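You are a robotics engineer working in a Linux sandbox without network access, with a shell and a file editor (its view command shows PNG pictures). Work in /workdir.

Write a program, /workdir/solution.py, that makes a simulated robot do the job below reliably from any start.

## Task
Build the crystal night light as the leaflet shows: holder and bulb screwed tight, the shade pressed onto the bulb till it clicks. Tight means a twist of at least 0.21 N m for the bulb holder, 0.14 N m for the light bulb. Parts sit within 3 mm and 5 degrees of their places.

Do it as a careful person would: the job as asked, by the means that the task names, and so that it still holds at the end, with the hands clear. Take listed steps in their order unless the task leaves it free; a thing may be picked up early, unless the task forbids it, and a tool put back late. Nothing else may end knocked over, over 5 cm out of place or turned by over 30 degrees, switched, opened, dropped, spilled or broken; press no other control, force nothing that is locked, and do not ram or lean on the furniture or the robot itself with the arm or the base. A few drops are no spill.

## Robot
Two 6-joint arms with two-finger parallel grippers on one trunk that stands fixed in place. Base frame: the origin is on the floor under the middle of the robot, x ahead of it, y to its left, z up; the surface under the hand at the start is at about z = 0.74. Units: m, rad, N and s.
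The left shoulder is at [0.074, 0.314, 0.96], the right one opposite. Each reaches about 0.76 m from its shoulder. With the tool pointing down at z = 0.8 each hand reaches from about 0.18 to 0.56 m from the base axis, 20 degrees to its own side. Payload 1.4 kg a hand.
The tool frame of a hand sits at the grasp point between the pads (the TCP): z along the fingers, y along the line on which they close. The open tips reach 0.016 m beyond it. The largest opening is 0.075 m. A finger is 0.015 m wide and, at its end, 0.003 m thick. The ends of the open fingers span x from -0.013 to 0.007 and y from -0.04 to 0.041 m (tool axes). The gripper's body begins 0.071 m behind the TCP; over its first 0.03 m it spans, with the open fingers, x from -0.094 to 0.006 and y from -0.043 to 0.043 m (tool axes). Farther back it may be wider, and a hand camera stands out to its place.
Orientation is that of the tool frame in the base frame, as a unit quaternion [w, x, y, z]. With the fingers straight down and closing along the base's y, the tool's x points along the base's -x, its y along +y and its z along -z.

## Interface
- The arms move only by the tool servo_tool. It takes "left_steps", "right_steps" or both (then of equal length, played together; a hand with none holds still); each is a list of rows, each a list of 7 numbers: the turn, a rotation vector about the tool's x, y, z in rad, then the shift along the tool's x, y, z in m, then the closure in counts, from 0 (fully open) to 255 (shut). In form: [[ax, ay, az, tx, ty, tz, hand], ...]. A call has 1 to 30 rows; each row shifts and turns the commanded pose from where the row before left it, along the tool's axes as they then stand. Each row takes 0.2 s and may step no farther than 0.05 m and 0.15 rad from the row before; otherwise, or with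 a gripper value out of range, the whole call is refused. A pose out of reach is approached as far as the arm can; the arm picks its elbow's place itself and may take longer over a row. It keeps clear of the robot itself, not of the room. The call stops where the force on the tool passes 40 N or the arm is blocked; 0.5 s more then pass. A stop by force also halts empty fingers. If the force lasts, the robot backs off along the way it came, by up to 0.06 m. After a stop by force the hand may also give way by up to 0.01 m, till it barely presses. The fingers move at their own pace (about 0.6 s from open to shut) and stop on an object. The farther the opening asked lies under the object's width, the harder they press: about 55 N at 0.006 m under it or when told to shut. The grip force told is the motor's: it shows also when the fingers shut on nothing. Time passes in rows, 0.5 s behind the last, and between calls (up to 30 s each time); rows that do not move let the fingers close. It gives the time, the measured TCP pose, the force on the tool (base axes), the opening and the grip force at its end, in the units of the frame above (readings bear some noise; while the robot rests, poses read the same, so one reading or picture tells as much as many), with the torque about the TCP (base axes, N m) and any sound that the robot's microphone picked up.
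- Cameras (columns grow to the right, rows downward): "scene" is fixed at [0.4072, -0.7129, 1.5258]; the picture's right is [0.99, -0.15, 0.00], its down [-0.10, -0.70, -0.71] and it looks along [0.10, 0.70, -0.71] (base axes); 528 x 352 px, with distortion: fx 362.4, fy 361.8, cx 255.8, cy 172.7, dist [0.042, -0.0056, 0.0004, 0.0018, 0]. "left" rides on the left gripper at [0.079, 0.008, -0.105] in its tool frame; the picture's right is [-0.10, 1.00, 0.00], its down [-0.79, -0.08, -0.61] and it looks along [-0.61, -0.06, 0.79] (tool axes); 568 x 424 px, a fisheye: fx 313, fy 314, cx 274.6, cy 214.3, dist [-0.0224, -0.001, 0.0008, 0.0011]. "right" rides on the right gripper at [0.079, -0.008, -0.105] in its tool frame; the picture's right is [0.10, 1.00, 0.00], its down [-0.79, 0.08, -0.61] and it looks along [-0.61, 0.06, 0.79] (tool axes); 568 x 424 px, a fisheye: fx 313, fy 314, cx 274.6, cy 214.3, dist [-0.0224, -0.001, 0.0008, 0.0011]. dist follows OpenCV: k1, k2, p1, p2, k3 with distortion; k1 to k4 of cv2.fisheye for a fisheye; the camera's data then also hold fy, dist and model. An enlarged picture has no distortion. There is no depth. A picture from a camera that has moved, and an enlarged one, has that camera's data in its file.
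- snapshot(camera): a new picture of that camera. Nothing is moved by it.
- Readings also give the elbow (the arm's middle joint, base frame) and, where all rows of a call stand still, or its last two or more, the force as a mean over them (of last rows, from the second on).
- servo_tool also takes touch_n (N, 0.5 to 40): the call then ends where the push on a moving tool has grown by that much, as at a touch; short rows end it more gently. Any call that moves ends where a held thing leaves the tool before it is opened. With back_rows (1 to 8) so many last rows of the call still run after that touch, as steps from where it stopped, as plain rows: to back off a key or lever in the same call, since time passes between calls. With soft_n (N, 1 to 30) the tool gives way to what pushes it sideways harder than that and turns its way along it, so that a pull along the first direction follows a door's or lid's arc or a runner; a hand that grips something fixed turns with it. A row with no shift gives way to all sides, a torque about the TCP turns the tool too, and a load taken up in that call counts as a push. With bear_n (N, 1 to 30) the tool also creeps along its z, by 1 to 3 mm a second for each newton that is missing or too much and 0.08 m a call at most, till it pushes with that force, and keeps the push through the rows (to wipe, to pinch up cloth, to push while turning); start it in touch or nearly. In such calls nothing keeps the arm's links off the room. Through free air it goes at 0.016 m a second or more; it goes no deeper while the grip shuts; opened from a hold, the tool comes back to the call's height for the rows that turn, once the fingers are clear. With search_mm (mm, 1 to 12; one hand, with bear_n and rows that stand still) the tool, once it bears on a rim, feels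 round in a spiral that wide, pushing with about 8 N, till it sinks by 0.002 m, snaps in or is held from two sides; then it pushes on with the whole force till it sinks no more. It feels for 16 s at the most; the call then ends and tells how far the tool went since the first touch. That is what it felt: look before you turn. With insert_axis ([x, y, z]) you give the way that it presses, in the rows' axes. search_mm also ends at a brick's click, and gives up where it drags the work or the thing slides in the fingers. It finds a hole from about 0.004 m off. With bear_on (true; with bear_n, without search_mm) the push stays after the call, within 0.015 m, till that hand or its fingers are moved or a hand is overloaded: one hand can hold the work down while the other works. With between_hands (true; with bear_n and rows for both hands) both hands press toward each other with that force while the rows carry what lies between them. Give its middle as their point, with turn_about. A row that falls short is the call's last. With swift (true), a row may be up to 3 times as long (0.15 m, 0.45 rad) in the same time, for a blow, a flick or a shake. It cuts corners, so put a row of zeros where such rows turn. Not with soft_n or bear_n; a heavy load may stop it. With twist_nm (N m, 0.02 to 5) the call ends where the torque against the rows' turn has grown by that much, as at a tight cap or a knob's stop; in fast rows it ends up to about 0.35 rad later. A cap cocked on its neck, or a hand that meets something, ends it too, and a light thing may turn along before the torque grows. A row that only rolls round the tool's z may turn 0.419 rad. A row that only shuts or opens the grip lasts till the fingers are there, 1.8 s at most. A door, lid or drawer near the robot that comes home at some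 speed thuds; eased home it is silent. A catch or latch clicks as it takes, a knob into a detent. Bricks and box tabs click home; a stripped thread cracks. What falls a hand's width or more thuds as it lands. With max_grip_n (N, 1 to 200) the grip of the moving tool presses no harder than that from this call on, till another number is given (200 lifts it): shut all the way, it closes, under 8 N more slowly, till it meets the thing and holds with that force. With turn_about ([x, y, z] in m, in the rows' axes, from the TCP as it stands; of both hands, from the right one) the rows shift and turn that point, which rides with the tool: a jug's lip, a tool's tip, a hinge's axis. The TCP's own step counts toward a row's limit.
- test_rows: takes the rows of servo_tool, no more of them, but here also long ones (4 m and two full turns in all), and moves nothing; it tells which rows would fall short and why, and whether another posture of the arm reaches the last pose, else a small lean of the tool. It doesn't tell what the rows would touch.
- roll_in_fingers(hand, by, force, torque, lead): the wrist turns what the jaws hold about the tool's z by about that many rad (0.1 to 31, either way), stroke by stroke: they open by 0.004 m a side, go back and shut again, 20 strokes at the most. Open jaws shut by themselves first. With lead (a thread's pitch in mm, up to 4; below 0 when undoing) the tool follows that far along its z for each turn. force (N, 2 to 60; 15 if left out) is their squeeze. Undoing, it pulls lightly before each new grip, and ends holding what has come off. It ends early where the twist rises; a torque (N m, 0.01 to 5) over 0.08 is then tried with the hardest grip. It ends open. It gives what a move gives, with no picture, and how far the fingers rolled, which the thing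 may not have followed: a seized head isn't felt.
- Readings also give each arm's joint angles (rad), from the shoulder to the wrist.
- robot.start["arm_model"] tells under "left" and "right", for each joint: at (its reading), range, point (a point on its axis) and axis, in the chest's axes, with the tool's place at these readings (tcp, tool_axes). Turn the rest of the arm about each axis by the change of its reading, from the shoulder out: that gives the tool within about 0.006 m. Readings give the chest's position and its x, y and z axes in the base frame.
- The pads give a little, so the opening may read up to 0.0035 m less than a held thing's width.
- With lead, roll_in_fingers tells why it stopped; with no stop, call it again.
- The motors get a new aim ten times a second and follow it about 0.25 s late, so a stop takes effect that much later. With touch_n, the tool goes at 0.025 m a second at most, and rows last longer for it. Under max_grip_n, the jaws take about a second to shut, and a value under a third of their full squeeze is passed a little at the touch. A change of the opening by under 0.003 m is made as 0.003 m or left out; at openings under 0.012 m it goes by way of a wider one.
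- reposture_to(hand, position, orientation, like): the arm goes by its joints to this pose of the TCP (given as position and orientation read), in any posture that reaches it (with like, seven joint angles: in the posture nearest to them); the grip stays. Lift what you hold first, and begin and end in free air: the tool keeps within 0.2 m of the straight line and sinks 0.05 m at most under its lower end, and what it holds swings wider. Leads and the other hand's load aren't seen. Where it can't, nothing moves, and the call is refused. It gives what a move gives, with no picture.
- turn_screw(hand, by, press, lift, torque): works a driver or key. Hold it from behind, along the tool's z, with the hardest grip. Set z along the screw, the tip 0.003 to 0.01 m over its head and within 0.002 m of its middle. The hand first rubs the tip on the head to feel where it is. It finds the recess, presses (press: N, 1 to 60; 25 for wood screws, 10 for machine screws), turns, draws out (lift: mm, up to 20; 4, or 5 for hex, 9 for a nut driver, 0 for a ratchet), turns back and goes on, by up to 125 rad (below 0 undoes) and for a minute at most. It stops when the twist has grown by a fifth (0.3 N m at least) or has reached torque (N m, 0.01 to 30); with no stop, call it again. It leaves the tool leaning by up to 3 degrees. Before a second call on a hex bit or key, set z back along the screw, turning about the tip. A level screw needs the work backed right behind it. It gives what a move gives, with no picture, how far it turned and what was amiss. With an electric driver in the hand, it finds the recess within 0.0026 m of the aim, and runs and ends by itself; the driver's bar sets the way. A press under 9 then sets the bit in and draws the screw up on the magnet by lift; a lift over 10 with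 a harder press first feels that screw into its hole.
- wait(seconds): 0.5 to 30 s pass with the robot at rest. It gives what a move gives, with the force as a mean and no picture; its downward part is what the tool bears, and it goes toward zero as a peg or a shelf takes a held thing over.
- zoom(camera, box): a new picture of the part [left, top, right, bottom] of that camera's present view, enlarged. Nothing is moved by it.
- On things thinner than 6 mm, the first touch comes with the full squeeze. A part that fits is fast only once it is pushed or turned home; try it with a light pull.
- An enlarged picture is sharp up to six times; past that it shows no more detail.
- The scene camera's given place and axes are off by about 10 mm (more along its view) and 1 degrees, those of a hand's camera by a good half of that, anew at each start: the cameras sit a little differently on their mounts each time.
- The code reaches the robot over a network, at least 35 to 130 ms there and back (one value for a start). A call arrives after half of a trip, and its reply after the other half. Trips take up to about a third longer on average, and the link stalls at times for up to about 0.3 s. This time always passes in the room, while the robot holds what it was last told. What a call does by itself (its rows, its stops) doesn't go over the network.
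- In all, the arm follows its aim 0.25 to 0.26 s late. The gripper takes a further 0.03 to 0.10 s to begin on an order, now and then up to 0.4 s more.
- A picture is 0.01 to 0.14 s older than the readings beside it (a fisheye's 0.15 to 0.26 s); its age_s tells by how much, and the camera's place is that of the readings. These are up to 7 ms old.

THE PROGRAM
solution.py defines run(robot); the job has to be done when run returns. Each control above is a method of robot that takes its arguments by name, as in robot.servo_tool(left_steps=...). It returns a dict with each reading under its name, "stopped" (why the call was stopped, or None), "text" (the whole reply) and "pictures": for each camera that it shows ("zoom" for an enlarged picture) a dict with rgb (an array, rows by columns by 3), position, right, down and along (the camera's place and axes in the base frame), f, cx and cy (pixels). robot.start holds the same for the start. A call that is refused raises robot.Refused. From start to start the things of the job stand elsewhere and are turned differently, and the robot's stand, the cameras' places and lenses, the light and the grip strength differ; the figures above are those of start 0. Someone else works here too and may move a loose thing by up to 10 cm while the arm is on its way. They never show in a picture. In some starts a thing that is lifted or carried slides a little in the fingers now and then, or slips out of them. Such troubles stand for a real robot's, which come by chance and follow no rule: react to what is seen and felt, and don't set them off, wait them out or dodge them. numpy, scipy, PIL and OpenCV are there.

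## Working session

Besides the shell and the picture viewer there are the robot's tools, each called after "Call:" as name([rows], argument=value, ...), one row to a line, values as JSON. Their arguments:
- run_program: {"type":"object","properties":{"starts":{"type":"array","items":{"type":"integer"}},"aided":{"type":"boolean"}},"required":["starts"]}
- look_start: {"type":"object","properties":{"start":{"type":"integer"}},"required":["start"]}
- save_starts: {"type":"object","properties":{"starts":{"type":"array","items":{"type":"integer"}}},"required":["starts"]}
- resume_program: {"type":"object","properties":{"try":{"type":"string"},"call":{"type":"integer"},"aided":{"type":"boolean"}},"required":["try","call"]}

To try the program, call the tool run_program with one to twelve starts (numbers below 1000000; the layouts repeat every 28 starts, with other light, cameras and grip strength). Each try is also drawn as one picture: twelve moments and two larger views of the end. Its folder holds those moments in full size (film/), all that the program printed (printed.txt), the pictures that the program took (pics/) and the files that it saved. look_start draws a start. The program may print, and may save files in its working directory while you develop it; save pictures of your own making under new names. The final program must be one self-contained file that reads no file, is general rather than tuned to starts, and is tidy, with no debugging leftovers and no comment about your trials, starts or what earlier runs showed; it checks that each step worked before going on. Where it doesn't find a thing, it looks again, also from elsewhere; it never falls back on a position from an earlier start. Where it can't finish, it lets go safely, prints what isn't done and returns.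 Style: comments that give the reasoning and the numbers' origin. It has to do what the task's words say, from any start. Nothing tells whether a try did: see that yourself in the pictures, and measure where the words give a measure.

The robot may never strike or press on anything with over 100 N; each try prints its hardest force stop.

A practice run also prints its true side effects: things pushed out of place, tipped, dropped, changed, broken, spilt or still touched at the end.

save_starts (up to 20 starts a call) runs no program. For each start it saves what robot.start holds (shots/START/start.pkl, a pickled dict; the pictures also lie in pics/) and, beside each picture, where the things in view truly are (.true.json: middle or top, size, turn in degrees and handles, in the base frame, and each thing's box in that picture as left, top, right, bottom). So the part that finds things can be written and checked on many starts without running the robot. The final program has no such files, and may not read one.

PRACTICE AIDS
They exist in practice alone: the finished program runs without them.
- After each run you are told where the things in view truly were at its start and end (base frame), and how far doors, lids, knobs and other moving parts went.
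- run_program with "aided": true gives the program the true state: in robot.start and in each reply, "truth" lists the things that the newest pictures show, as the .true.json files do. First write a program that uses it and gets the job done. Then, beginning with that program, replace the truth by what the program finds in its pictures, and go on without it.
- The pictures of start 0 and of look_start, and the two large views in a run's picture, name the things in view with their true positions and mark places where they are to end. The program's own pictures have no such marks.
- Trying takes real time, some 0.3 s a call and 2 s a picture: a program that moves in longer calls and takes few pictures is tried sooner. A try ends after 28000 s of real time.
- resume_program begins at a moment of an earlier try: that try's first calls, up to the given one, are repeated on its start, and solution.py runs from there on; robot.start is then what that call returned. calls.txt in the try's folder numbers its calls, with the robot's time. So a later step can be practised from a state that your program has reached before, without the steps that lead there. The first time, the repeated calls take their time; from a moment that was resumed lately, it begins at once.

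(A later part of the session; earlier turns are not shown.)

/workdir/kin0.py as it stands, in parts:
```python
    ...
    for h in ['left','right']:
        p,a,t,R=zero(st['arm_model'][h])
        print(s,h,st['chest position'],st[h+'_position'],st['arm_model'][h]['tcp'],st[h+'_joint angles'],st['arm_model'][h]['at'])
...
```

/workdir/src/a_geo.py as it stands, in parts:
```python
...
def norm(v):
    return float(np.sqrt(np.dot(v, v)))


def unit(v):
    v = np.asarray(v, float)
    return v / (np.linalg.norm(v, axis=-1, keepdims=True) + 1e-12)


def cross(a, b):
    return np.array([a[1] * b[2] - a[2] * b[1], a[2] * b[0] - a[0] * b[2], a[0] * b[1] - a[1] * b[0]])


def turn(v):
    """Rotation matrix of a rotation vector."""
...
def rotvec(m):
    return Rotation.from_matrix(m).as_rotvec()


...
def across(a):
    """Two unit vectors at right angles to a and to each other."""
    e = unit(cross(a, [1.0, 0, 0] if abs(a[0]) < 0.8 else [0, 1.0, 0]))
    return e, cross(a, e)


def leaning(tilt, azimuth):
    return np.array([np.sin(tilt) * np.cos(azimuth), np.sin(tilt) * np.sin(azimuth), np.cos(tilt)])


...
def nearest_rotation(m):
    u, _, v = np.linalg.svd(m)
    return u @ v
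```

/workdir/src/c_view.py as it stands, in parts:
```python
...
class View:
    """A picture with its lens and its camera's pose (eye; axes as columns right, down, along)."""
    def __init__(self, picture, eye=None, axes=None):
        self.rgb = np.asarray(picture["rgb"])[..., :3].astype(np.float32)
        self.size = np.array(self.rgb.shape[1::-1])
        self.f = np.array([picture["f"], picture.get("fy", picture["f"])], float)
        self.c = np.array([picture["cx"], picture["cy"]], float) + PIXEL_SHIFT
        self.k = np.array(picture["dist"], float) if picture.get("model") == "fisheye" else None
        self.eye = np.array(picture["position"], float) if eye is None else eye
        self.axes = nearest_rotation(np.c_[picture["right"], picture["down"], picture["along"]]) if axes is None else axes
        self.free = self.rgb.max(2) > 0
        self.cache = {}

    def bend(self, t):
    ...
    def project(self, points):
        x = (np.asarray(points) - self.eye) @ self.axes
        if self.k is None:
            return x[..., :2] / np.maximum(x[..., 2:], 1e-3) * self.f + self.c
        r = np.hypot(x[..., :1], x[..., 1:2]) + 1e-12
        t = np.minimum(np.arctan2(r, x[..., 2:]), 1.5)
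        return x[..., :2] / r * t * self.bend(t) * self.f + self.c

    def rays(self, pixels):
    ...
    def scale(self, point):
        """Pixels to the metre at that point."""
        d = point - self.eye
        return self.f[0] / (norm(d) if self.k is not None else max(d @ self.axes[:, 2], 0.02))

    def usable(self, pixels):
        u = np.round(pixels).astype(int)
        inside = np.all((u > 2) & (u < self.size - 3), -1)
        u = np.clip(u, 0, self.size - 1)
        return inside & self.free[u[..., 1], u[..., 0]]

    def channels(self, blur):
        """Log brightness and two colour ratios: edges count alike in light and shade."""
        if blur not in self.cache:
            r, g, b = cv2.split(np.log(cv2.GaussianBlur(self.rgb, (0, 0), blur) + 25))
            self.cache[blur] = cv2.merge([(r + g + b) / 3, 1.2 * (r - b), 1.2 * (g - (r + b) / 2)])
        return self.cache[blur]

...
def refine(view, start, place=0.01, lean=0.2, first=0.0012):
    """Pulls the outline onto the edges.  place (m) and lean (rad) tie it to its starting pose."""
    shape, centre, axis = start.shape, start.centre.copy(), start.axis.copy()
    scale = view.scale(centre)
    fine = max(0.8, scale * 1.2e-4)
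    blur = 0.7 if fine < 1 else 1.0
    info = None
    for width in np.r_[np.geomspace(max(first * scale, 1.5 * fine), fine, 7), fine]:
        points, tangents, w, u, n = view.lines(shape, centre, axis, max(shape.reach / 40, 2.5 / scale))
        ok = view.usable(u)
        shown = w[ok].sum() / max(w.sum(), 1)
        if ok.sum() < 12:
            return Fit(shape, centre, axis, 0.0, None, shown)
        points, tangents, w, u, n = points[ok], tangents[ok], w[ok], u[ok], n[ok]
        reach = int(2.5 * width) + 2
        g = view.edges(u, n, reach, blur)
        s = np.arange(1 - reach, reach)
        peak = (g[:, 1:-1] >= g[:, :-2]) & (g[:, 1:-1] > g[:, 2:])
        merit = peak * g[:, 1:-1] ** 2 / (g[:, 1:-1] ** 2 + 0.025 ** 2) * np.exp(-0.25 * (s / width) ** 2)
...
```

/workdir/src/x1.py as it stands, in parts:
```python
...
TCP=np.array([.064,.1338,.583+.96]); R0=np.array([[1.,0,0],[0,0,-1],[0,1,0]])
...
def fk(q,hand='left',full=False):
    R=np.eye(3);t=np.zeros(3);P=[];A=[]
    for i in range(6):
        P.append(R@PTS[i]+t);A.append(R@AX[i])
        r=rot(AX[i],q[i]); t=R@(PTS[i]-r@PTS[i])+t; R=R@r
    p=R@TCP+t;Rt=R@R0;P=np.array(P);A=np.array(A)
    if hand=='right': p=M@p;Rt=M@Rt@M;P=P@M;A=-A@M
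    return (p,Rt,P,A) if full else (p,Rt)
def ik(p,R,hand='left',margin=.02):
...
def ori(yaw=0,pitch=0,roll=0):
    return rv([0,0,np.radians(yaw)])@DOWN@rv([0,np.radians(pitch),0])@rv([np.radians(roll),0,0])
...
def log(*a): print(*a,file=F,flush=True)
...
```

```bash
cd /workdir && python3 - <<'E'
import os,pickle;os.chdir('/tmp');exec(open('/workdir/src/x1.py').read())
for o,sh in [([0.5,0.34,2.49,0.87,2.45,2.32],[14.68,.1,3.75]),([.49,.71,.49,-5.12,1.72,-1.73],[-17.44,-1.19,6.47])]:
    o=np.radians(o)
    for p in [[.29,.3,.96],[.35,.3,.8],[.45,.1,.8],[.3,.3,.8]]:
        q=ik(p,ori(0,0));print(p,(fk(q+o)[0]-fk(q)[0])*1000+sh)
L,T=pickle.load(open('/workdir/runs/008_start5/log.pkl','rb'))
print([(e[3]['left_gripper_width']) for e in L if e[0]=='zoom' and e[1]=='tip'])
print({k:v for k,v in [e for e in L if e[0]=='zoom'][0][2].items() if k!='rgb'})
E
grep -h -o "{'[^}]*}" runs/00[5-8]*/log.txt | cut -c1-600 | sort | uniq | head -12
```

```text
[0.29, 0.3, 0.96] [-0.5639  3.5512 -5.2277]
[0.35, 0.3, 0.8] [-7.2284  3.0857 -3.097 ]
[0.45, 0.1, 0.8] [-0.6626  9.2109 -7.0619]
[0.3, 0.3, 0.8] [-7.857   3.5276 -2.227 ]
[0.29, 0.3, 0.96] [ 1.8587  2.9944 -1.17  ]
[0.35, 0.3, 0.8] [-1.2601  2.5079 -1.4247]
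[0.45, 0.1, 0.8] [-1.754  -5.8564 -3.9148]
[0.3, 0.3, 0.8] [-1.3799  2.9366 -0.6937]
[0.0751, 0.0751, 0.04, 0.04, 0.0, 0.0]
{'position': array([0.2187, 0.3098, 1.0822]), 'right': array([ 0.1047,  0.9944, -0.0149]), 'down': array([ 0.7837, -0.0732,  0.6168]), 'along': array([ 0.6122, -0.0763, -0.7871]), 'f': 1711.1, 'cx': 763.5, 'cy': 321.7, 'age_s': 0.203}
{'left hand out of reach, approached as far as the arm can': "row 1 (row 1: the arm would meet the robot's body; short by 0.03 m and 0.0 rad)"}
{'left hand out of reach, approached as far as the arm can': "row 2 (row 2: the arm would meet the robot's body; short by 0.007 m and 0.0 rad)"}
{'left hand out of reach, approached as far as the arm can': "row 5 (row 5: the arm can't take that pose from this posture; short by 0.021 m and 0.07 rad)"}
{'left hand out of reach, approached as far as the arm can': "row 7 (row 7: the arm can't take that pose from this posture; short by 0.012 m and 0.017 rad)", 'stops so far': 1}
{'left hand out of reach, approached as far as the arm can': 'row 6 (row 6: joint 4 at its end (1 is at the shoulder); short by 0.004 m and 0.017 rad)'}
{'stops so far': 1}
```

```bash
cd /workdir && cat > src/d_kin.py <<'E'
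# ----------------------------------------------------------------------------------------------
# Kinematics.  The figures are the left arm's model from robot.start["arm_model"], turned back to
# zero readings; the right arm is its mirror image.
# ----------------------------------------------------------------------------------------------
JOINT_POINTS = np.array([[0.06, 0.3, 0.9191], [0.08, 0.3, 0.96], [0.08, 0.3, 1.224],
                         [0.02, 0.3, 1.469], [-0.0195, 0.3, 1.543], [0.02, 0.2648, 1.543]])
JOINT_AXES = np.array([[0, 0, -1.0], [0, 1, 0], [0, 1, 0], [0, 1, 0], [-1, 0, 0], [0, 1, 0]])
TCP_AT_ZERO = np.array([0.064, 0.1338, 1.543])
TOOL_AT_ZERO = np.array([[1.0, 0, 0], [0, 0, -1], [0, 1, 0]])
JOINT_LOW = np.array([-2.583, -1.536, 0.035, -1.536, 0.035, -2.059])
JOINT_HIGH = np.array([3.019, 2.059, 3.054, 1.536, 3.107, 2.059])
MIRROR = {"left": np.array([1.0, 1, 1]), "right": np.array([1.0, -1, 1])}
SKEW = np.array([np.cross(np.eye(3), a) for a in JOINT_AXES])


def forward(q, side):
    """TCP, tool axes and joint points for one set of joint angles or for many."""
    q = np.asarray(q, float)
    rot = np.broadcast_to(np.eye(3), q.shape[:-1] + (3, 3))
    shift = np.zeros(q.shape[:-1] + (3,))
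    points = []
    for i, (at, k) in enumerate(zip(JOINT_POINTS, SKEW)):
        points.append(rot @ at + shift)
        t = q[..., i, None, None]
        rot = rot @ (np.eye(3) + np.sin(t) * k + (1 - np.cos(t)) * (k @ k))
        shift = points[-1] - rot @ at
    m = MIRROR[side]
    return (rot @ TCP_AT_ZERO + shift) * m, rot @ TOOL_AT_ZERO * np.outer(m, m), np.stack(points, -2) * m


def inverse(p, rot, side):
    """Joint angles with the elbow up, for one pose or for many; NaN beyond the arm's length."""
    m = MIRROR[side]
    p, rot = np.asarray(p) * m, rot * np.outer(m, m)
    wrist = p - 0.044 * rot[..., 0] - 0.1662 * rot[..., 2] - [0.06, 0.3, 0.96]
    base = np.arctan2(wrist[..., 1], wrist[..., 0])
    c, s = np.cos(base)[..., None], np.sin(base)[..., None]
    out, side_way, up = c * rot[..., 0, :] + s * rot[..., 1, :], c * rot[..., 1, :] - s * rot[..., 0, :], rot[..., 2, :]
    bend = np.arctan2(out[..., 2], up[..., 2]) % (2 * np.pi)
    x = np.hypot(wrist[..., 0], wrist[..., 1]) - 0.074 * np.sin(bend) - 0.02
    z = wrist[..., 2] - 0.074 * np.cos(bend)
    upper, fore = 0.264, np.hypot(0.06, 0.245)
    cos_elbow = (x * x + z * z - upper ** 2 - fore ** 2) / (2 * upper * fore)
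    elbow = np.where(np.abs(cos_elbow) < 0.96, np.arccos(np.clip(cos_elbow, -1, 1)), np.nan)
    q2 = np.arctan2(x, z) - np.arctan2(fore * np.sin(elbow), upper + fore * cos_elbow)
    q3 = elbow + np.arctan2(0.06, 0.245)
    level = np.cos(bend)[..., None] * out - np.sin(bend)[..., None] * up
    return np.stack([-base, q2, q3, bend - q2 - q3, np.arccos(np.clip(-side_way[..., 2], -1, 1)),
                     np.arctan2(level[..., 1], level[..., 0])], -1)


def joint_room(q):
    """Distance to the nearest joint stop (rad); negative where a pose is out of reach."""
    return np.nan_to_num(np.minimum(q - JOINT_LOW, JOINT_HIGH - q).min(-1), nan=-1.0)


def attitude(yaw, lean):
    """Tool axes: the fingers lean from straight down toward the heading yaw, the camera under them."""
    return turn(UP * yaw) @ np.diag([-1.0, 1, -1]) @ turn([0, -lean, 0])


def friction_lag(q):
    """How far each joint trails its command (rad).  The lag grows with the weight on the joint."""
    tcp, rot, points = forward(q, "left")
    out = np.stack([np.cos(q[..., 0]), -np.sin(q[..., 0]), 0 * q[..., 0]], -1)
    hand = tcp - rot @ [0.044, 0, 0.1]
    shoulder = np.abs(np.sum((0.5 * hand + 0.5 * points[..., 2, :] - points[..., 1, :]) * out, -1))
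    wrist = np.abs(np.sum((hand - points[..., 3, :]) * out, -1))
    one = np.ones_like(wrist)
    return np.stack([0.004 * one, 0.004 + 0.055 * shoulder, 0.016 * one, 0.010 + 0.2 * wrist,
                     0.012 * one, 0.010 * one], -1)


# ----------------------------------------------------------------------------------------------
# Calibration.  The readings come from the motors, so each arm is modelled with an offset at each
# joint, a shift of its base and an error in its camera's mount (15 numbers).  They are fitted to
# everything the camera has seen: things that stand still, the table's level and the fingertips.
# ----------------------------------------------------------------------------------------------
class Calibration:
    # Expected sizes of the errors, from the robot's description: 2 to 6 degrees and some
    # millimetres at the fingertips; 6 mm and 0.6 degrees at the camera.
    SPREAD = np.r_[np.array([1.0, 2, 2, 3.5, 3, 3]) * DEG, [0.007] * 3, [0.006] * 3, [0.7 * DEG] * 3]
    MIDDLE = np.array([0, 0.1, 1.9, 1.14, 1.57, 0])

    def __init__(self, side, mount_place, mount_axes):
        self.side, self.mount_place, self.mount_axes = side, mount_place, mount_axes
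        self.set(np.zeros(15))
        self.sightings, self.plumbs, self.tips = [], [], []

    def set(self, x):
        self.x = x
        self.shift = x[6:9] + forward(self.MIDDLE, self.side)[0] - forward(self.MIDDLE + x[:6], self.side)[0]
        self.eye, self.axes = self.mount_place + x[9:12], turn(x[12:]) @ self.mount_axes

    def tool(self, q):
        p, rot, _ = forward(q + self.x[:6], self.side)
        return p + self.shift, rot

    def joints(self, p, rot):
        return inverse(p - self.shift, rot, self.side) - self.x[:6]

    def camera(self, q):
        p, rot = self.tool(q)
        return p + rot @ self.eye, rot @ self.axes

    def readings(self, picture):
        """The joint readings behind a picture; its camera pose has more digits than they do."""
        rot = nearest_rotation(np.c_[picture["right"], picture["down"], picture["along"]]) @ self.mount_axes.T
        return inverse(picture["position"] - rot @ self.mount_place, rot, self.side)

    def note(self, view, fit, mark):
        """Files a sighting of a thing that stands at the same place as long as it has this mark."""
        spread = np.linalg.inv(fit.info + np.diag([0.02 ** -2] * 3 + [0.1 ** -2] * 3))[:3, :3]
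        d = fit.centre - view.eye
        # The joints' play leaves about 0.6 mm, and the profiles are good to 1 % of the distance.
        spread = spread + 0.0006 ** 2 * np.eye(3) + 0.01 ** 2 * np.outer(d, d)
        root = np.linalg.cholesky(np.linalg.inv(view.axes.T @ spread @ view.axes)).T
        self.sightings.append((view.q, view.axes.T @ d, root, mark))

    def solve(self):
        """Refits the model; gives the place of each mark.  A mark is (number, height, its doubt)."""
        q, seen, root, marks = zip(*self.sightings)
        q, seen, root = np.array(q), np.array(seen), np.array(root)
        names = sorted(set(marks))
        index = np.array([names.index(m) for m in marks])
        height, doubt = np.array([m[1:] for m in names]).T
        plumb_q, plumb, plumb_root = (np.array(a) for a in zip(*self.plumbs)) if self.plumbs else (q[:0], seen[:0], root[:0])
        tip, tip_ray = (np.array(a) for a in zip(*self.tips)) if self.tips else (seen[:0], seen[:0])

        def misfit(x):
            self.set(x[:15])
            eye, axes = self.camera(q)
            places = x[15:].reshape(-1, 3)
            gap = np.einsum("nij,nj->ni", root, np.einsum("nji,nj->ni", axes, places[index] - eye) - seen)
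            lean = np.einsum("nij,nj->ni", plumb_root, self.camera(plumb_q)[1][:, 2] - plumb)
            fingers = (unit((tip - self.eye) @ self.axes) - tip_ray) / 0.002
            soft = np.r_[gap.ravel(), lean.ravel(), fingers.ravel(), (places[:, 2] - height) / doubt]
            return np.r_[soft / (1 + (soft / 2.5) ** 2) ** 0.35, x[:15] / self.SPREAD]

        eye, axes = self.camera(q)
        guess = eye + np.einsum("nij,nj->ni", axes, seen)
        start = np.r_[self.x, np.concatenate([np.median(guess[index == i], 0) for i in range(len(names))])]
        result = least_squares(misfit, start, x_scale=np.r_[self.SPREAD, [0.005] * 3 * len(names)], max_nfev=25)
        self.set(result.x[:15])
        return dict(zip(names, result.x[15:].reshape(-1, 3)))


E
cat > t6.py <<'E'
exec(open('dev.py').read())
for side in MIRROR:
    q=np.random.uniform([-1,-.5,.8,-1,.5,-1],[1,1,2.4,1.4,2.5,1],(1000,6));p,R,_=forward(q,side);print(np.nanmedian(np.abs(inverse(p,R,side)-q).max(1)),np.mean(np.abs(inverse(p,R,side)-q).max(1)<1e-6))
print(attitude(0,.5),forward(Calibration.MIDDLE,'left')[:2])
for run,h in [('008_start5','left'),('008_start19','left')]:
    L=pickle.load(open(f'runs/{run}/log.pkl','rb'))[0]
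    Mv=[e for e in L if e[0]=='move' and e[1]==h]
    qc=np.array([e[2] for e in Mv]);q=np.array([np.delete(e[3][h+'_joint angles'],2) for e in Mv]);D=friction_lag(q)[1:]*1000
    d=np.diff(q,axis=0);e=(q-qc)[1:]*1000
    for j in range(6):
        ok=(np.abs(d[:,j])>.03)&(np.abs(e).max(1)<80);s=np.sign(d[ok,j]);r=-e[ok,j]*s-D[ok,j]
        print(j,np.percentile(r,[10,30,50,70,90]),np.corrcoef(r,D[ok,j]+1e-6*np.random.rand(len(r)))[0,1].round(2))
# finger overlay
L=pickle.load(open('runs/008_start5/log.pkl','rb'))[0];E=[e for e in L if e[0]=='pic']
cv2.imwrite('v/a.png',cv2.resize(np.percentile([e[2]['rgb'] for e in E[:45]],90,axis=0).astype(np.uint8)[140:,:,::-1],None,fx=2.5,fy=2.5,interpolation=cv2.INTER_CUBIC))
E
python3 t6.py
```

```text
1.3322676295501878e-15 0.992
1.3322676295501878e-15 0.983
[[-0.88  0.    0.48]
 [ 0.    1.    0.  ]
 [-0.48  0.   -0.88]] (array([0.31, 0.3 , 0.94]), array([[-1.,  0.,  0.],
       [ 0.,  1., -0.],
       [-0., -0., -1.]]))
0 [-4.54 -2.34 -1.57  3.02  5.62] 0.2
1 [-3.87 -0.56  1.78  4.27  6.93] 0.04
2 [-6.6  -3.38 -0.34  2.5   8.7 ] -0.12
3 [-6.99 -0.51  2.41  6.73 31.87] 0.13
4 [1.22 2.58 3.8  4.29 7.24] 0.08
5 [-2.22  0.6   1.83  3.5   8.17] 0.05
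0 [-6.56 -4.62 -2.88  0.81  2.6 ] 0.01
1 [-9.35 -3.82 -0.71  2.28  7.4 ] -0.01
2 [-13.    -2.05   3.08   5.69  10.71] -0.17
3 [-10.11  -1.1    0.88   6.11  39.04] 0.24
4 [-2.44 -0.34  1.88  2.86  5.75] -0.16
5 [-2.73 -0.02  2.43  5.79 10.03] 0.26
```

```bash
cd /workdir && cat > t7.py <<'E'
exec(open('dev.py').read())
L=pickle.load(open('runs/008_start5/log.pkl','rb'))[0];E=[e for e in L if e[0]=='pic']
out,mp,mR=pickle.load(open('runs/008_start5/t2.pkl','rb'))
eye=mp+np.array([-1.75,-2.73,.62])*1e-3;ax=turn(np.radians([.59,-.56,-.08]))@mR
v=View(E[0][2],eye,ax);img=np.percentile([e[2]['rgb'] for e in E[:45]],90,axis=0)
k=2.6;im=cv2.resize((255*(img/255)**.6).astype(np.uint8),None,fx=k,fy=k,interpolation=cv2.INTER_CUBIC)
FING=[(.006,.016,.003),(-.006,.016,.003),(.008,-.015,.008),(-.031,-.015,.008),(.012,-.05,.025),(-.088,-.05,.02),(.008,-.071,.01),(-.09,-.071,.01)]
for s in (-1,1):
    for x,z,t in FING:
        for tt,col in ((0,(255,0,0)),(t,(0,255,0))):
            u=(v.project(np.array([x,s*(.0375+tt),z]))+.5)*k;cv2.circle(im,tuple(int(a) for a in u),3,col,-1)
cv2.imwrite('v/a.png',im[380:,:,::-1])
# triangulate tip features from the zooms
Z=[e for e in L if e[0]=='zoom' and e[1]=='tip']
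P={'apex':[(187,93),(543-340,93),(863-680,88),(204,426-340),None,None],'inner':[(201,96),(527-340,98),(876-680,91),(189,431-340),(531-340,423-340),None],'knee':[(220,160),(521-340,160),(890-680,155),None,None,None],'out':[(85,228),(995-340-0,212),(775-680,235),(296,553-340),None,None]}
P['out'][1]=(655-340,212)
for n,us in P.items():
    def res(x):
        r=[]
        for e,u,s in zip(Z,us,[-1,1]*3):
            if u is None: continue
            vv=View(e[2],eye+[0,x[3],0],ax);r+=list(vv.project(np.array([x[0],s*(e[3]['left_gripper_width']/2+x[1]),x[2]]))-np.array(u)/.6)
        return r+[x[1]*1e4*(n in('inner','knee'))]
    s=least_squares(res,[0,0,.01,0]);print(n,s.x*1000,np.abs(s.fun).max())
E
python3 t7.py
```

```text
apex [ 6.83  1.62 11.97  0.06] 0.9149090301426384
inner [ 5.8   0.05 12.87  0.23] 4.407323344736312
knee [-4.41  0.01 12.72  0.16] 6.012653351979964
out [  5.59   8.17 -13.45   0.33] 10.415739930551808
```

View /workdir/v/a.png

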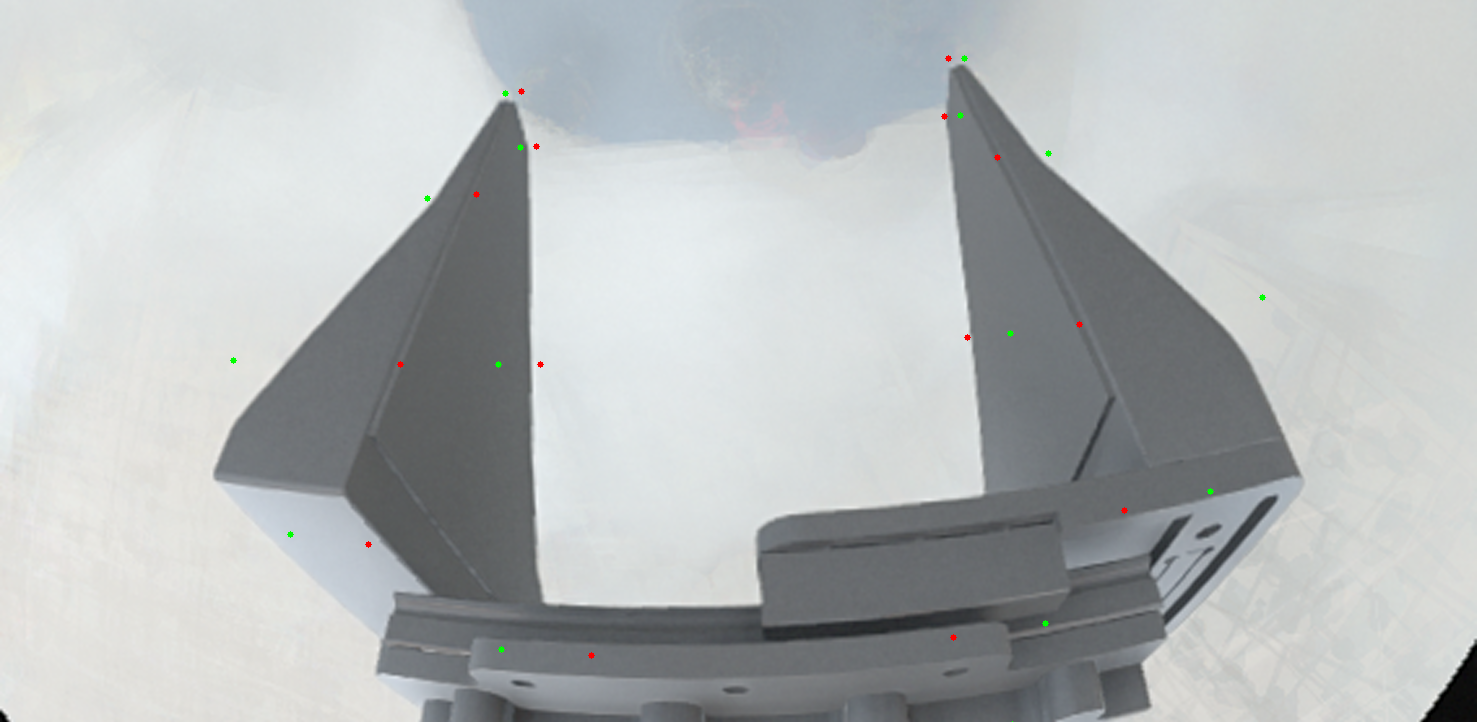

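```bash
cd /workdir && cat > src/e_room.py <<'E'
# ----------------------------------------------------------------------------------------------
# The room: what stands where, and how near the hand comes to it
# ----------------------------------------------------------------------------------------------
TABLE = 0.74
BOARD = 0.008  # thickness of the two parts boards

# Each shape as rounded drums (radius, bottom, top, rounding; mm), for keeping clear of it.
SOLIDS = {
    COLLAR: [(17, -6, 6, 1)], LARGE_BALL: [(23, -23, 23, 23)], BEAD: [(12, -6, 6, 1)],
    SMALL_BALL: [(18.5, -18.5, 18.5, 18.5)], DISH: [(34, -11, -5, 1), (11, -11, 11, 0)],
    SLEEVE: [(11, -19, 19, 0)], HOLDER: [(15, -19, 19, 0)], BULB: [(20, -5, 35, 20), (8, -35, 0, 2)],
    FOOT: [(52, 0, 18, 2), (25, 0, 27, 5), (5, 0, 196, 0)],
    SHADE: [(62, -47, -10, 0), (52, -10, 30, 0), (6, 0, 47, 1)],
}


class Thing:
    def __init__(self, shape, centre, axis):
        self.shape, self.centre, self.axis = shape, np.array(centre, float), np.array(axis, float)
        self.mark = None

    def distance(self, points):
        rel = points - self.centre
        z = rel @ self.axis
        r = np.sqrt(np.maximum(np.sum(rel * rel, -1) - z * z, 0))
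        best = np.inf
        for radius, lo, hi, soft in np.array(SOLIDS[self.shape]) * 1e-3:
            a, b = r - radius + soft, np.abs(z - (lo + hi) / 2) - (hi - lo) / 2 + soft
            best = np.minimum(best, np.hypot(np.maximum(a, 0), np.maximum(b, 0)) + np.minimum(np.maximum(a, b), 0) - soft)
        return best


class Box:
    def __init__(self, centre, half, yaw=0.0):
        self.centre, self.half, self.axes = np.array(centre, float), np.array(half, float), turn(UP * yaw)

    def distance(self, points):
        d = np.abs((points - self.centre) @ self.axes) - self.half
        return np.linalg.norm(np.maximum(d, 0), axis=-1) + np.minimum(d.max(-1), 0)

    def outside(self, points):
        """Distance from its outline, seen from above; negative over it."""
        d = (np.abs((points - self.centre) @ self.axes) - self.half)[..., :2]
        return np.linalg.norm(np.maximum(d, 0), axis=-1) + np.minimum(d.max(-1), 0)


class Room:
    def __init__(self):
        self.things, self.boards, self.studs, self.walls = {}, [], [], []

    def level(self, point):
        """Height of the surface under a point."""
        return TABLE + BOARD * any(b.outside(point) < 0 for b in self.boards)

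    def floor_distance(self, points):
        return np.min([points[..., 2] - TABLE] + [b.distance(points) for b in self.boards], 0)

    def distance(self, points, skip=()):
        """Distance to all that stands on the table and the boards."""
        others = [t for s, t in self.things.items() if s not in skip] + self.studs + self.walls
        return np.min([np.ones(points.shape[:-1])] + [t.distance(points) for t in others], 0)


# The hand as spheres (x, y, z, radius; mm, tool axes).  A finger's y counts from its pad.
FINGER = np.array([(4.5, 1.5, 14.5, 1.5), (-4.5, 1.5, 14.5, 1.5), (4.5, 2, 6, 2.5), (-11, 2, 6, 2.5), (4, 3, -5, 3.5),
                   (-8, 3, -5, 3.5), (-20, 3, -5, 3.5), (2, 5, -20, 6), (-15, 5, -20, 6), (-32, 5, -20, 6),
                   (0, 10, -38, 10), (-28, 10, -38, 10), (-55, 10, -38, 10), (-3, 11, -56, 13),
                   (-42, 11, -56, 13), (-78, 11, -58, 13)]) * 1e-3
BODY = np.array([(x, y, -81, 16) for x in (-79, -56, -33, -9) for y in (-30, -10, 10, 30)]
                + [(-44, 0, -118, 40), (-44, 0, -160, 40), (20, 0, -118, 10), (45, 0, -118, 10),
                   (68, 0, -115, 12), (84, 0, -111, 19)]) * 1e-3
TIPS = np.tile(np.arange(len(FINGER)) < 7, 2)  # the spheres that come near the surface in a grasp


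def hand_spheres(opening):
    fingers = np.r_[FINGER, FINGER]
    fingers[:, 1] = (fingers[:, 1] + opening / 2) * np.repeat([1, -1], len(FINGER))
    return np.r_[fingers, BODY]


E
cat > src/f_arm.py <<'E'
# ----------------------------------------------------------------------------------------------
# An arm with its gripper and camera
# ----------------------------------------------------------------------------------------------
class Trouble(Exception):
    """A step did not work; the caller may try again another way."""


class Hold:
    """A thing in the fingers, with its centre and axis in tool axes."""

    def __init__(self, thing, centre, axis):
        self.thing, self.centre, self.axis = thing, centre, axis


WIDEST = 0.075


class Arm:
    def __init__(self, robot, side, room):
        self.robot, self.side, self.room = robot, side, room
        self.read(robot.start)
        self.command = self.q.copy()
        self.closure, self.held, self.other = 0, None, None
        picture = robot.start["pictures"][side]
        p, rot, _ = forward(self.q, side)
        axes = nearest_rotation(np.c_[picture["right"], picture["down"], picture["along"]])
        self.cal = Calibration(side, rot.T @ (picture["position"] - p), rot.T @ axes)
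        self.lens = View(picture)

    def read(self, reply):
        self.reply = reply
        self.q = np.delete(reply[self.side + "_joint angles"], 2)  # the third reading is a dummy
        self.opening = reply[self.side + "_gripper_width"]

    def pose(self):
        return self.cal.tool(self.q)

    def reach(self, p, rot, room=0.04):
        q = self.cal.joints(p, rot)
        if np.any(joint_room(q) < room):
            raise Trouble("out of reach")
        return q

    # ---- moving ----
    def send(self, commands, rest=1, **options):
        """Plays joint commands as servo rows; tells whether all of them ran."""
        commands = [self.command] + list(commands) + [commands[-1] if len(commands) else self.command] * rest
        p, rot, _ = forward(commands, self.side)
        rows = [[*map(float, rotvec(rot[i].T @ rot[i + 1])), *map(float, rot[i].T @ (p[i + 1] - p[i])), self.closure]
                for i in range(len(p) - 1)]
        for i in range(0, len(rows), 30):
            self.read(self.robot.servo_tool(**{self.side + "_steps": rows[i:i + 30]}, **options))
            if self.reply["stopped"] or any("out of reach" in key for key in self.reply):
                self.command = self.q.copy()
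                return False
            self.command = commands[min(i + 30, len(rows))]
        return True

    def follow(self, path, step=0.04, swing_step=0.14, rest=1, **options):
        """Takes the joints along a path.  Each command leads its joint by the friction's lag."""
        at, lead, commands = self.q, self.command - self.q, [self.command]
        for q in path:
            move, lag = q - at, friction_lag(q)
            way = np.sign(move)
            sliding = (lead * way > 0.6 * lag) & (lead * way < 1.6 * lag + 0.004) & (np.abs(move) < 0.03)
            moves = np.abs(move) > 0.0015
            lead = np.where(moves & ~sliding, way * lag, lead)
            at = np.where(moves, q, at)
            commands.append(at + lead)
        fine = np.concatenate([np.linspace(a, b, 41)[1:] for a, b in zip(commands, commands[1:])] )
        fine = np.r_[[self.command], fine]
        p, rot, _ = forward(fine, self.side)
        turned = np.linalg.norm(np.diff(rot, axis=0), axis=(1, 2)) / np.sqrt(2)
        rows = np.r_[0, np.cumsum(np.maximum(np.linalg.norm(np.diff(p, axis=0), axis=1) / step, turned / swing_step) + 1e-9)]
        marks = np.linspace(0, rows[-1], int(np.ceil(rows[-1])) + 1)[1:]
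        return self.send(list(np.array([np.interp(marks, rows, j) for j in fine.T]).T), rest, **options)

    def straight(self, p, rot, pivot=np.zeros(3)):
        """Joint path on which the point pivot (tool axes) goes straight to its place at that pose."""
        p0, rot0 = self.pose()
        a, b, spin = p0 + rot0 @ pivot, p + rot @ pivot, rotvec(rot @ rot0.T)
        share = np.linspace(0, 1, 2 + int(max(norm(b - a) / 0.012, norm(spin) / 0.08)))[1:]
        rots = np.array([turn(s * spin) @ rot0 for s in share])
        return self.reach(a + share[:, None] * (b - a) - rots @ pivot, rots, 0.0)

    def line(self, p, rot=None, step=0.025, pivot=np.zeros(3), **options):
        return self.follow(self.straight(p, self.pose()[1] if rot is None else rot, pivot), step, **options)

    def settle(self, p, rot, within=0.001, tries=3):
        """Nudges the joints till the readings put the hand at that pose; gives the miss (m)."""
        goal = self.reach(p, rot, 0.0)
        for left in range(tries, -1, -1):
            now, axes = self.pose()
            miss = max(norm(now - p), 0.06 * norm(rotvec(axes.T @ rot)))
            if miss < within or not left:
                return miss
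            self.follow([goal], rest=1)

    def grip(self, opening, force=None):
        """Opens to that width or, given a force (N), shuts on what lies between the fingers."""
        self.closure = 255 if force else int(np.clip(round(255 * (1 - opening / WIDEST)), 0, 255))
        self.send([], rest=1, **({"max_grip_n": force} if force else {}))

    # ---- keeping clear ----
    def spheres(self, q, opening=None, load=True):
        """Centres and radii of the spheres that cover the hand, its load, wrist and forearm."""
        p, rot, joints = forward(q + self.cal.x[:6], self.side)
        hand = hand_spheres(self.opening if opening is None else opening)
        if self.held and load:
            hold, shape = self.held, self.held.thing.shape
            e = np.array(across(hold.axis))
            for radius, lo, hi, soft in np.array(SOLIDS[shape]) * 1e-3:
                size = min(radius, (hi - lo) / 2)
                ring = np.r_[e, -e, (e + e[::-1] * [[1], [-1]]) * 0.707, -(e + e[::-1] * [[1], [-1]]) * 0.707]
                for z in (lo + size, hi - size):
                    hand = np.r_[hand, np.c_[hold.centre + z * hold.axis + ring * (radius - size), [size] * 8]]
        centres = p[..., None, :] + np.einsum("...ij,nj->...ni", rot, hand[:, :3])
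        share = np.array([0, 0.25, 0.5, 0.75])[:, None]
        links = np.concatenate([joints[..., 4:5, :], joints[..., 3:4, :] * (1 - share) + joints[..., 2:3, :] * share], -2)
        return np.concatenate([centres, links], -2) + self.cal.shift, np.r_[hand[:, 3], [0.04] * 5]

    def clearance(self, q, opening=None):
        centres, radii = self.spheres(q, opening)
        skip = [self.held.thing.shape] if self.held else []
        d = np.minimum(self.room.floor_distance(centres), self.room.distance(centres, skip))
        theirs, sizes = self.other.spheres(self.other.q)
        big = sizes > 0.012
        d = np.minimum(d, (np.linalg.norm(centres[..., None, :] - theirs[big], axis=-1) - sizes[big] - 0.015).min(-1))
        return (d - radii).min(-1)

    def route(self, goal, margin=0.03):
        """Joint waypoints to the goal that keep the margin, but for a cone round each end."""
        ends = np.array([self.q, goal])
        spare, (places, rots) = self.clearance(ends), self.cal.tool(ends)

        def shortfall(stops):
            q = np.concatenate([np.linspace(a, b, 3 + int(np.abs(b - a).max() / 0.06)) for a, b in zip(stops, stops[1:])])
            away = np.linalg.norm(self.cal.tool(q)[0][:, None] - places, axis=2)
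            return float(np.max(np.minimum(margin, (spare - 0.004 + 0.15 * away).min(1)) - self.clearance(q)))

        def raised(k):
            """The end itself, and poses over it that are in reach, leaning more where they must."""
            found = [[]]
            for height in (places[k][2] + 0.05, 0.9, 1.0, 1.08):
                for tip in (0.0, 0.3, 0.6):
                    q = self.cal.joints(np.r_[places[k][:2], height], rots[k] @ turn([0, -tip, 0]))
                    if height > places[k][2] + 0.02 and joint_room(q) > 0.05:
                        found.append([q])
                        break
            return found

        between = [[]] + [[self.cal.joints(np.array([0.06, 0.3 * MIRROR[self.side][1], z]) + 0.33 * leaning(np.pi / 2, -b), attitude(-b, 0.7))]
                          for z in (1.02, 1.12) for b in (ends[:, 0].mean() * MIRROR[self.side][1],)]
        ways = [[self.q] + a + m + b + [goal] for a in raised(0) for b in raised(1) for m in between]
        ways.sort(key=lambda w: np.abs(np.diff(w, axis=0) * [2, 2, 2, 1, 1, 0.5]).max(1).sum() + 0.1 * len(w))
        best, least = None, np.inf
        for way in ways:
            short = shortfall(way)
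            if short < least:
                best, least = way, short
            if least <= 0:
                break
        if least > 0.6 * margin:
            raise Trouble("no clear way")
        return best[1:]

    def travel(self, goal, step=0.04, rest=1):
        stops = self.route(goal)
        for q in stops:
            if not self.follow([q], step, rest=rest if q is stops[-1] else 0):
                raise Trouble("the arm was stopped on its way")

    # ---- seeing ----
    def view(self, picture):
        q = self.cal.readings(picture)
        view = View(picture, *self.cal.camera(q))
        view.q, view.opening = q, self.opening
        view.tool = self.cal.tool(q)
        return view

    def snapshot(self):
        return self.view(self.robot.snapshot(camera=self.side)["pictures"][self.side])

    def aim(self, points):
        """Where points lie in the camera's whole picture as the arm now stands."""
        self.lens.eye, self.lens.axes = self.cal.camera(self.q)
        return self.lens.project(points)

    def zoom(self, centre, radius):
        """An enlarged picture of the ball of that radius round the centre."""
        u = self.aim(centre)
        if not self.lens.usable(u):
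            raise Trouble("out of the camera's view")
        half = np.clip(radius * self.lens.scale(centre), 48, 200)  # 48 px is six times enlarged
        u = np.clip(u, half, self.lens.size - half)
        box = [int(x) for x in np.r_[np.round(u) - int(half), np.round(u) + int(half)]]
        return self.view(self.robot.zoom(camera=self.side, box=box)["pictures"]["zoom"])


E
python3 - <<'E'
import re
s=open('/workdir/src/c_view.py').read()
s=s.replace('''        self.free = self.rgb.max(2) > 0
        self.cache = {}
''','''        self.free = cv2.erode((self.rgb.max(2) > 0).astype(np.uint8), np.ones((3, 3))) > 0
        self.free = cv2.morphologyEx(self.free.astype(np.uint8), cv2.MORPH_CLOSE, np.ones((15, 15))) > 0
        self.q = self.tool = self.opening = None
        self.cache = {}
''')
s=s.replace('''    def channels(self, blur):''','''    def covered(self, points):
        """Whether the camera's own hand is in the way of those points."""
        if self.tool is None:
            return np.zeros(points.shape[:-1], bool)
        x, eye = (points - self.tool[0]) @ self.tool[1], (self.eye - self.tool[0]) @ self.tool[1]
        way = x - eye
        hidden = way[..., 2] < -0.31 * way[..., 0]  # behind the gripper's body
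        # A finger is 3 mm thick at its end and 8 mm at 15 mm behind the TCP; its edge away from the
        # camera slopes back at 45 degrees.  Test the crossings of three planes through each finger.
        for depth, end in ((0.001, 0.018), (0.006, 0.008), (0.012, -0.015), (0.025, -0.035)):
            t = (np.sign(way[..., 1]) * (self.opening / 2 + depth) - eye[1]) / (way[..., 1] + 1e-12)
            at = eye + t[..., None] * way
            hidden |= (t > 0) & (t < 1) & (at[..., 2] < end) & (at[..., 0] < 0.009) & (at[..., 0] > at[..., 2] - 0.024)
        return hidden

    def channels(self, blur):''')
s=s.replace("ok = view.usable(u)\n","ok = view.usable(u) & ~view.covered(points)\n")
open('/workdir/src/c_view.py','w').write(s)
E
cat > t8.py <<'E'
exec(open('dev.py').read())
L=pickle.load(open('runs/008_start5/log.pkl','rb'))[0];E=[e for e in L if e[0]=='pic']
out,mp,mR=pickle.load(open('runs/008_start5/t2.pkl','rb'))
eye=mp+np.array([-1.75-.5,-2.73,.62+3])*1e-3;ax=turn(np.radians([.59,-.56,-.08]))@mR
v=View(E[0][2],eye,ax);img=np.percentile([e[2]['rgb'] for e in E[:45]],90,axis=0);v.tool=(np.zeros(3),np.eye(3));v.opening=.075
u=np.dstack(np.meshgrid(np.arange(568),np.arange(424)));m=v.covered(eye+.4*v.rays(u));img[m,0]=255
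cv2.imwrite('v/a.png',img.astype(np.uint8)[140:,:,::-1])
E
python3 t8.py
```

```text
(no output)
```

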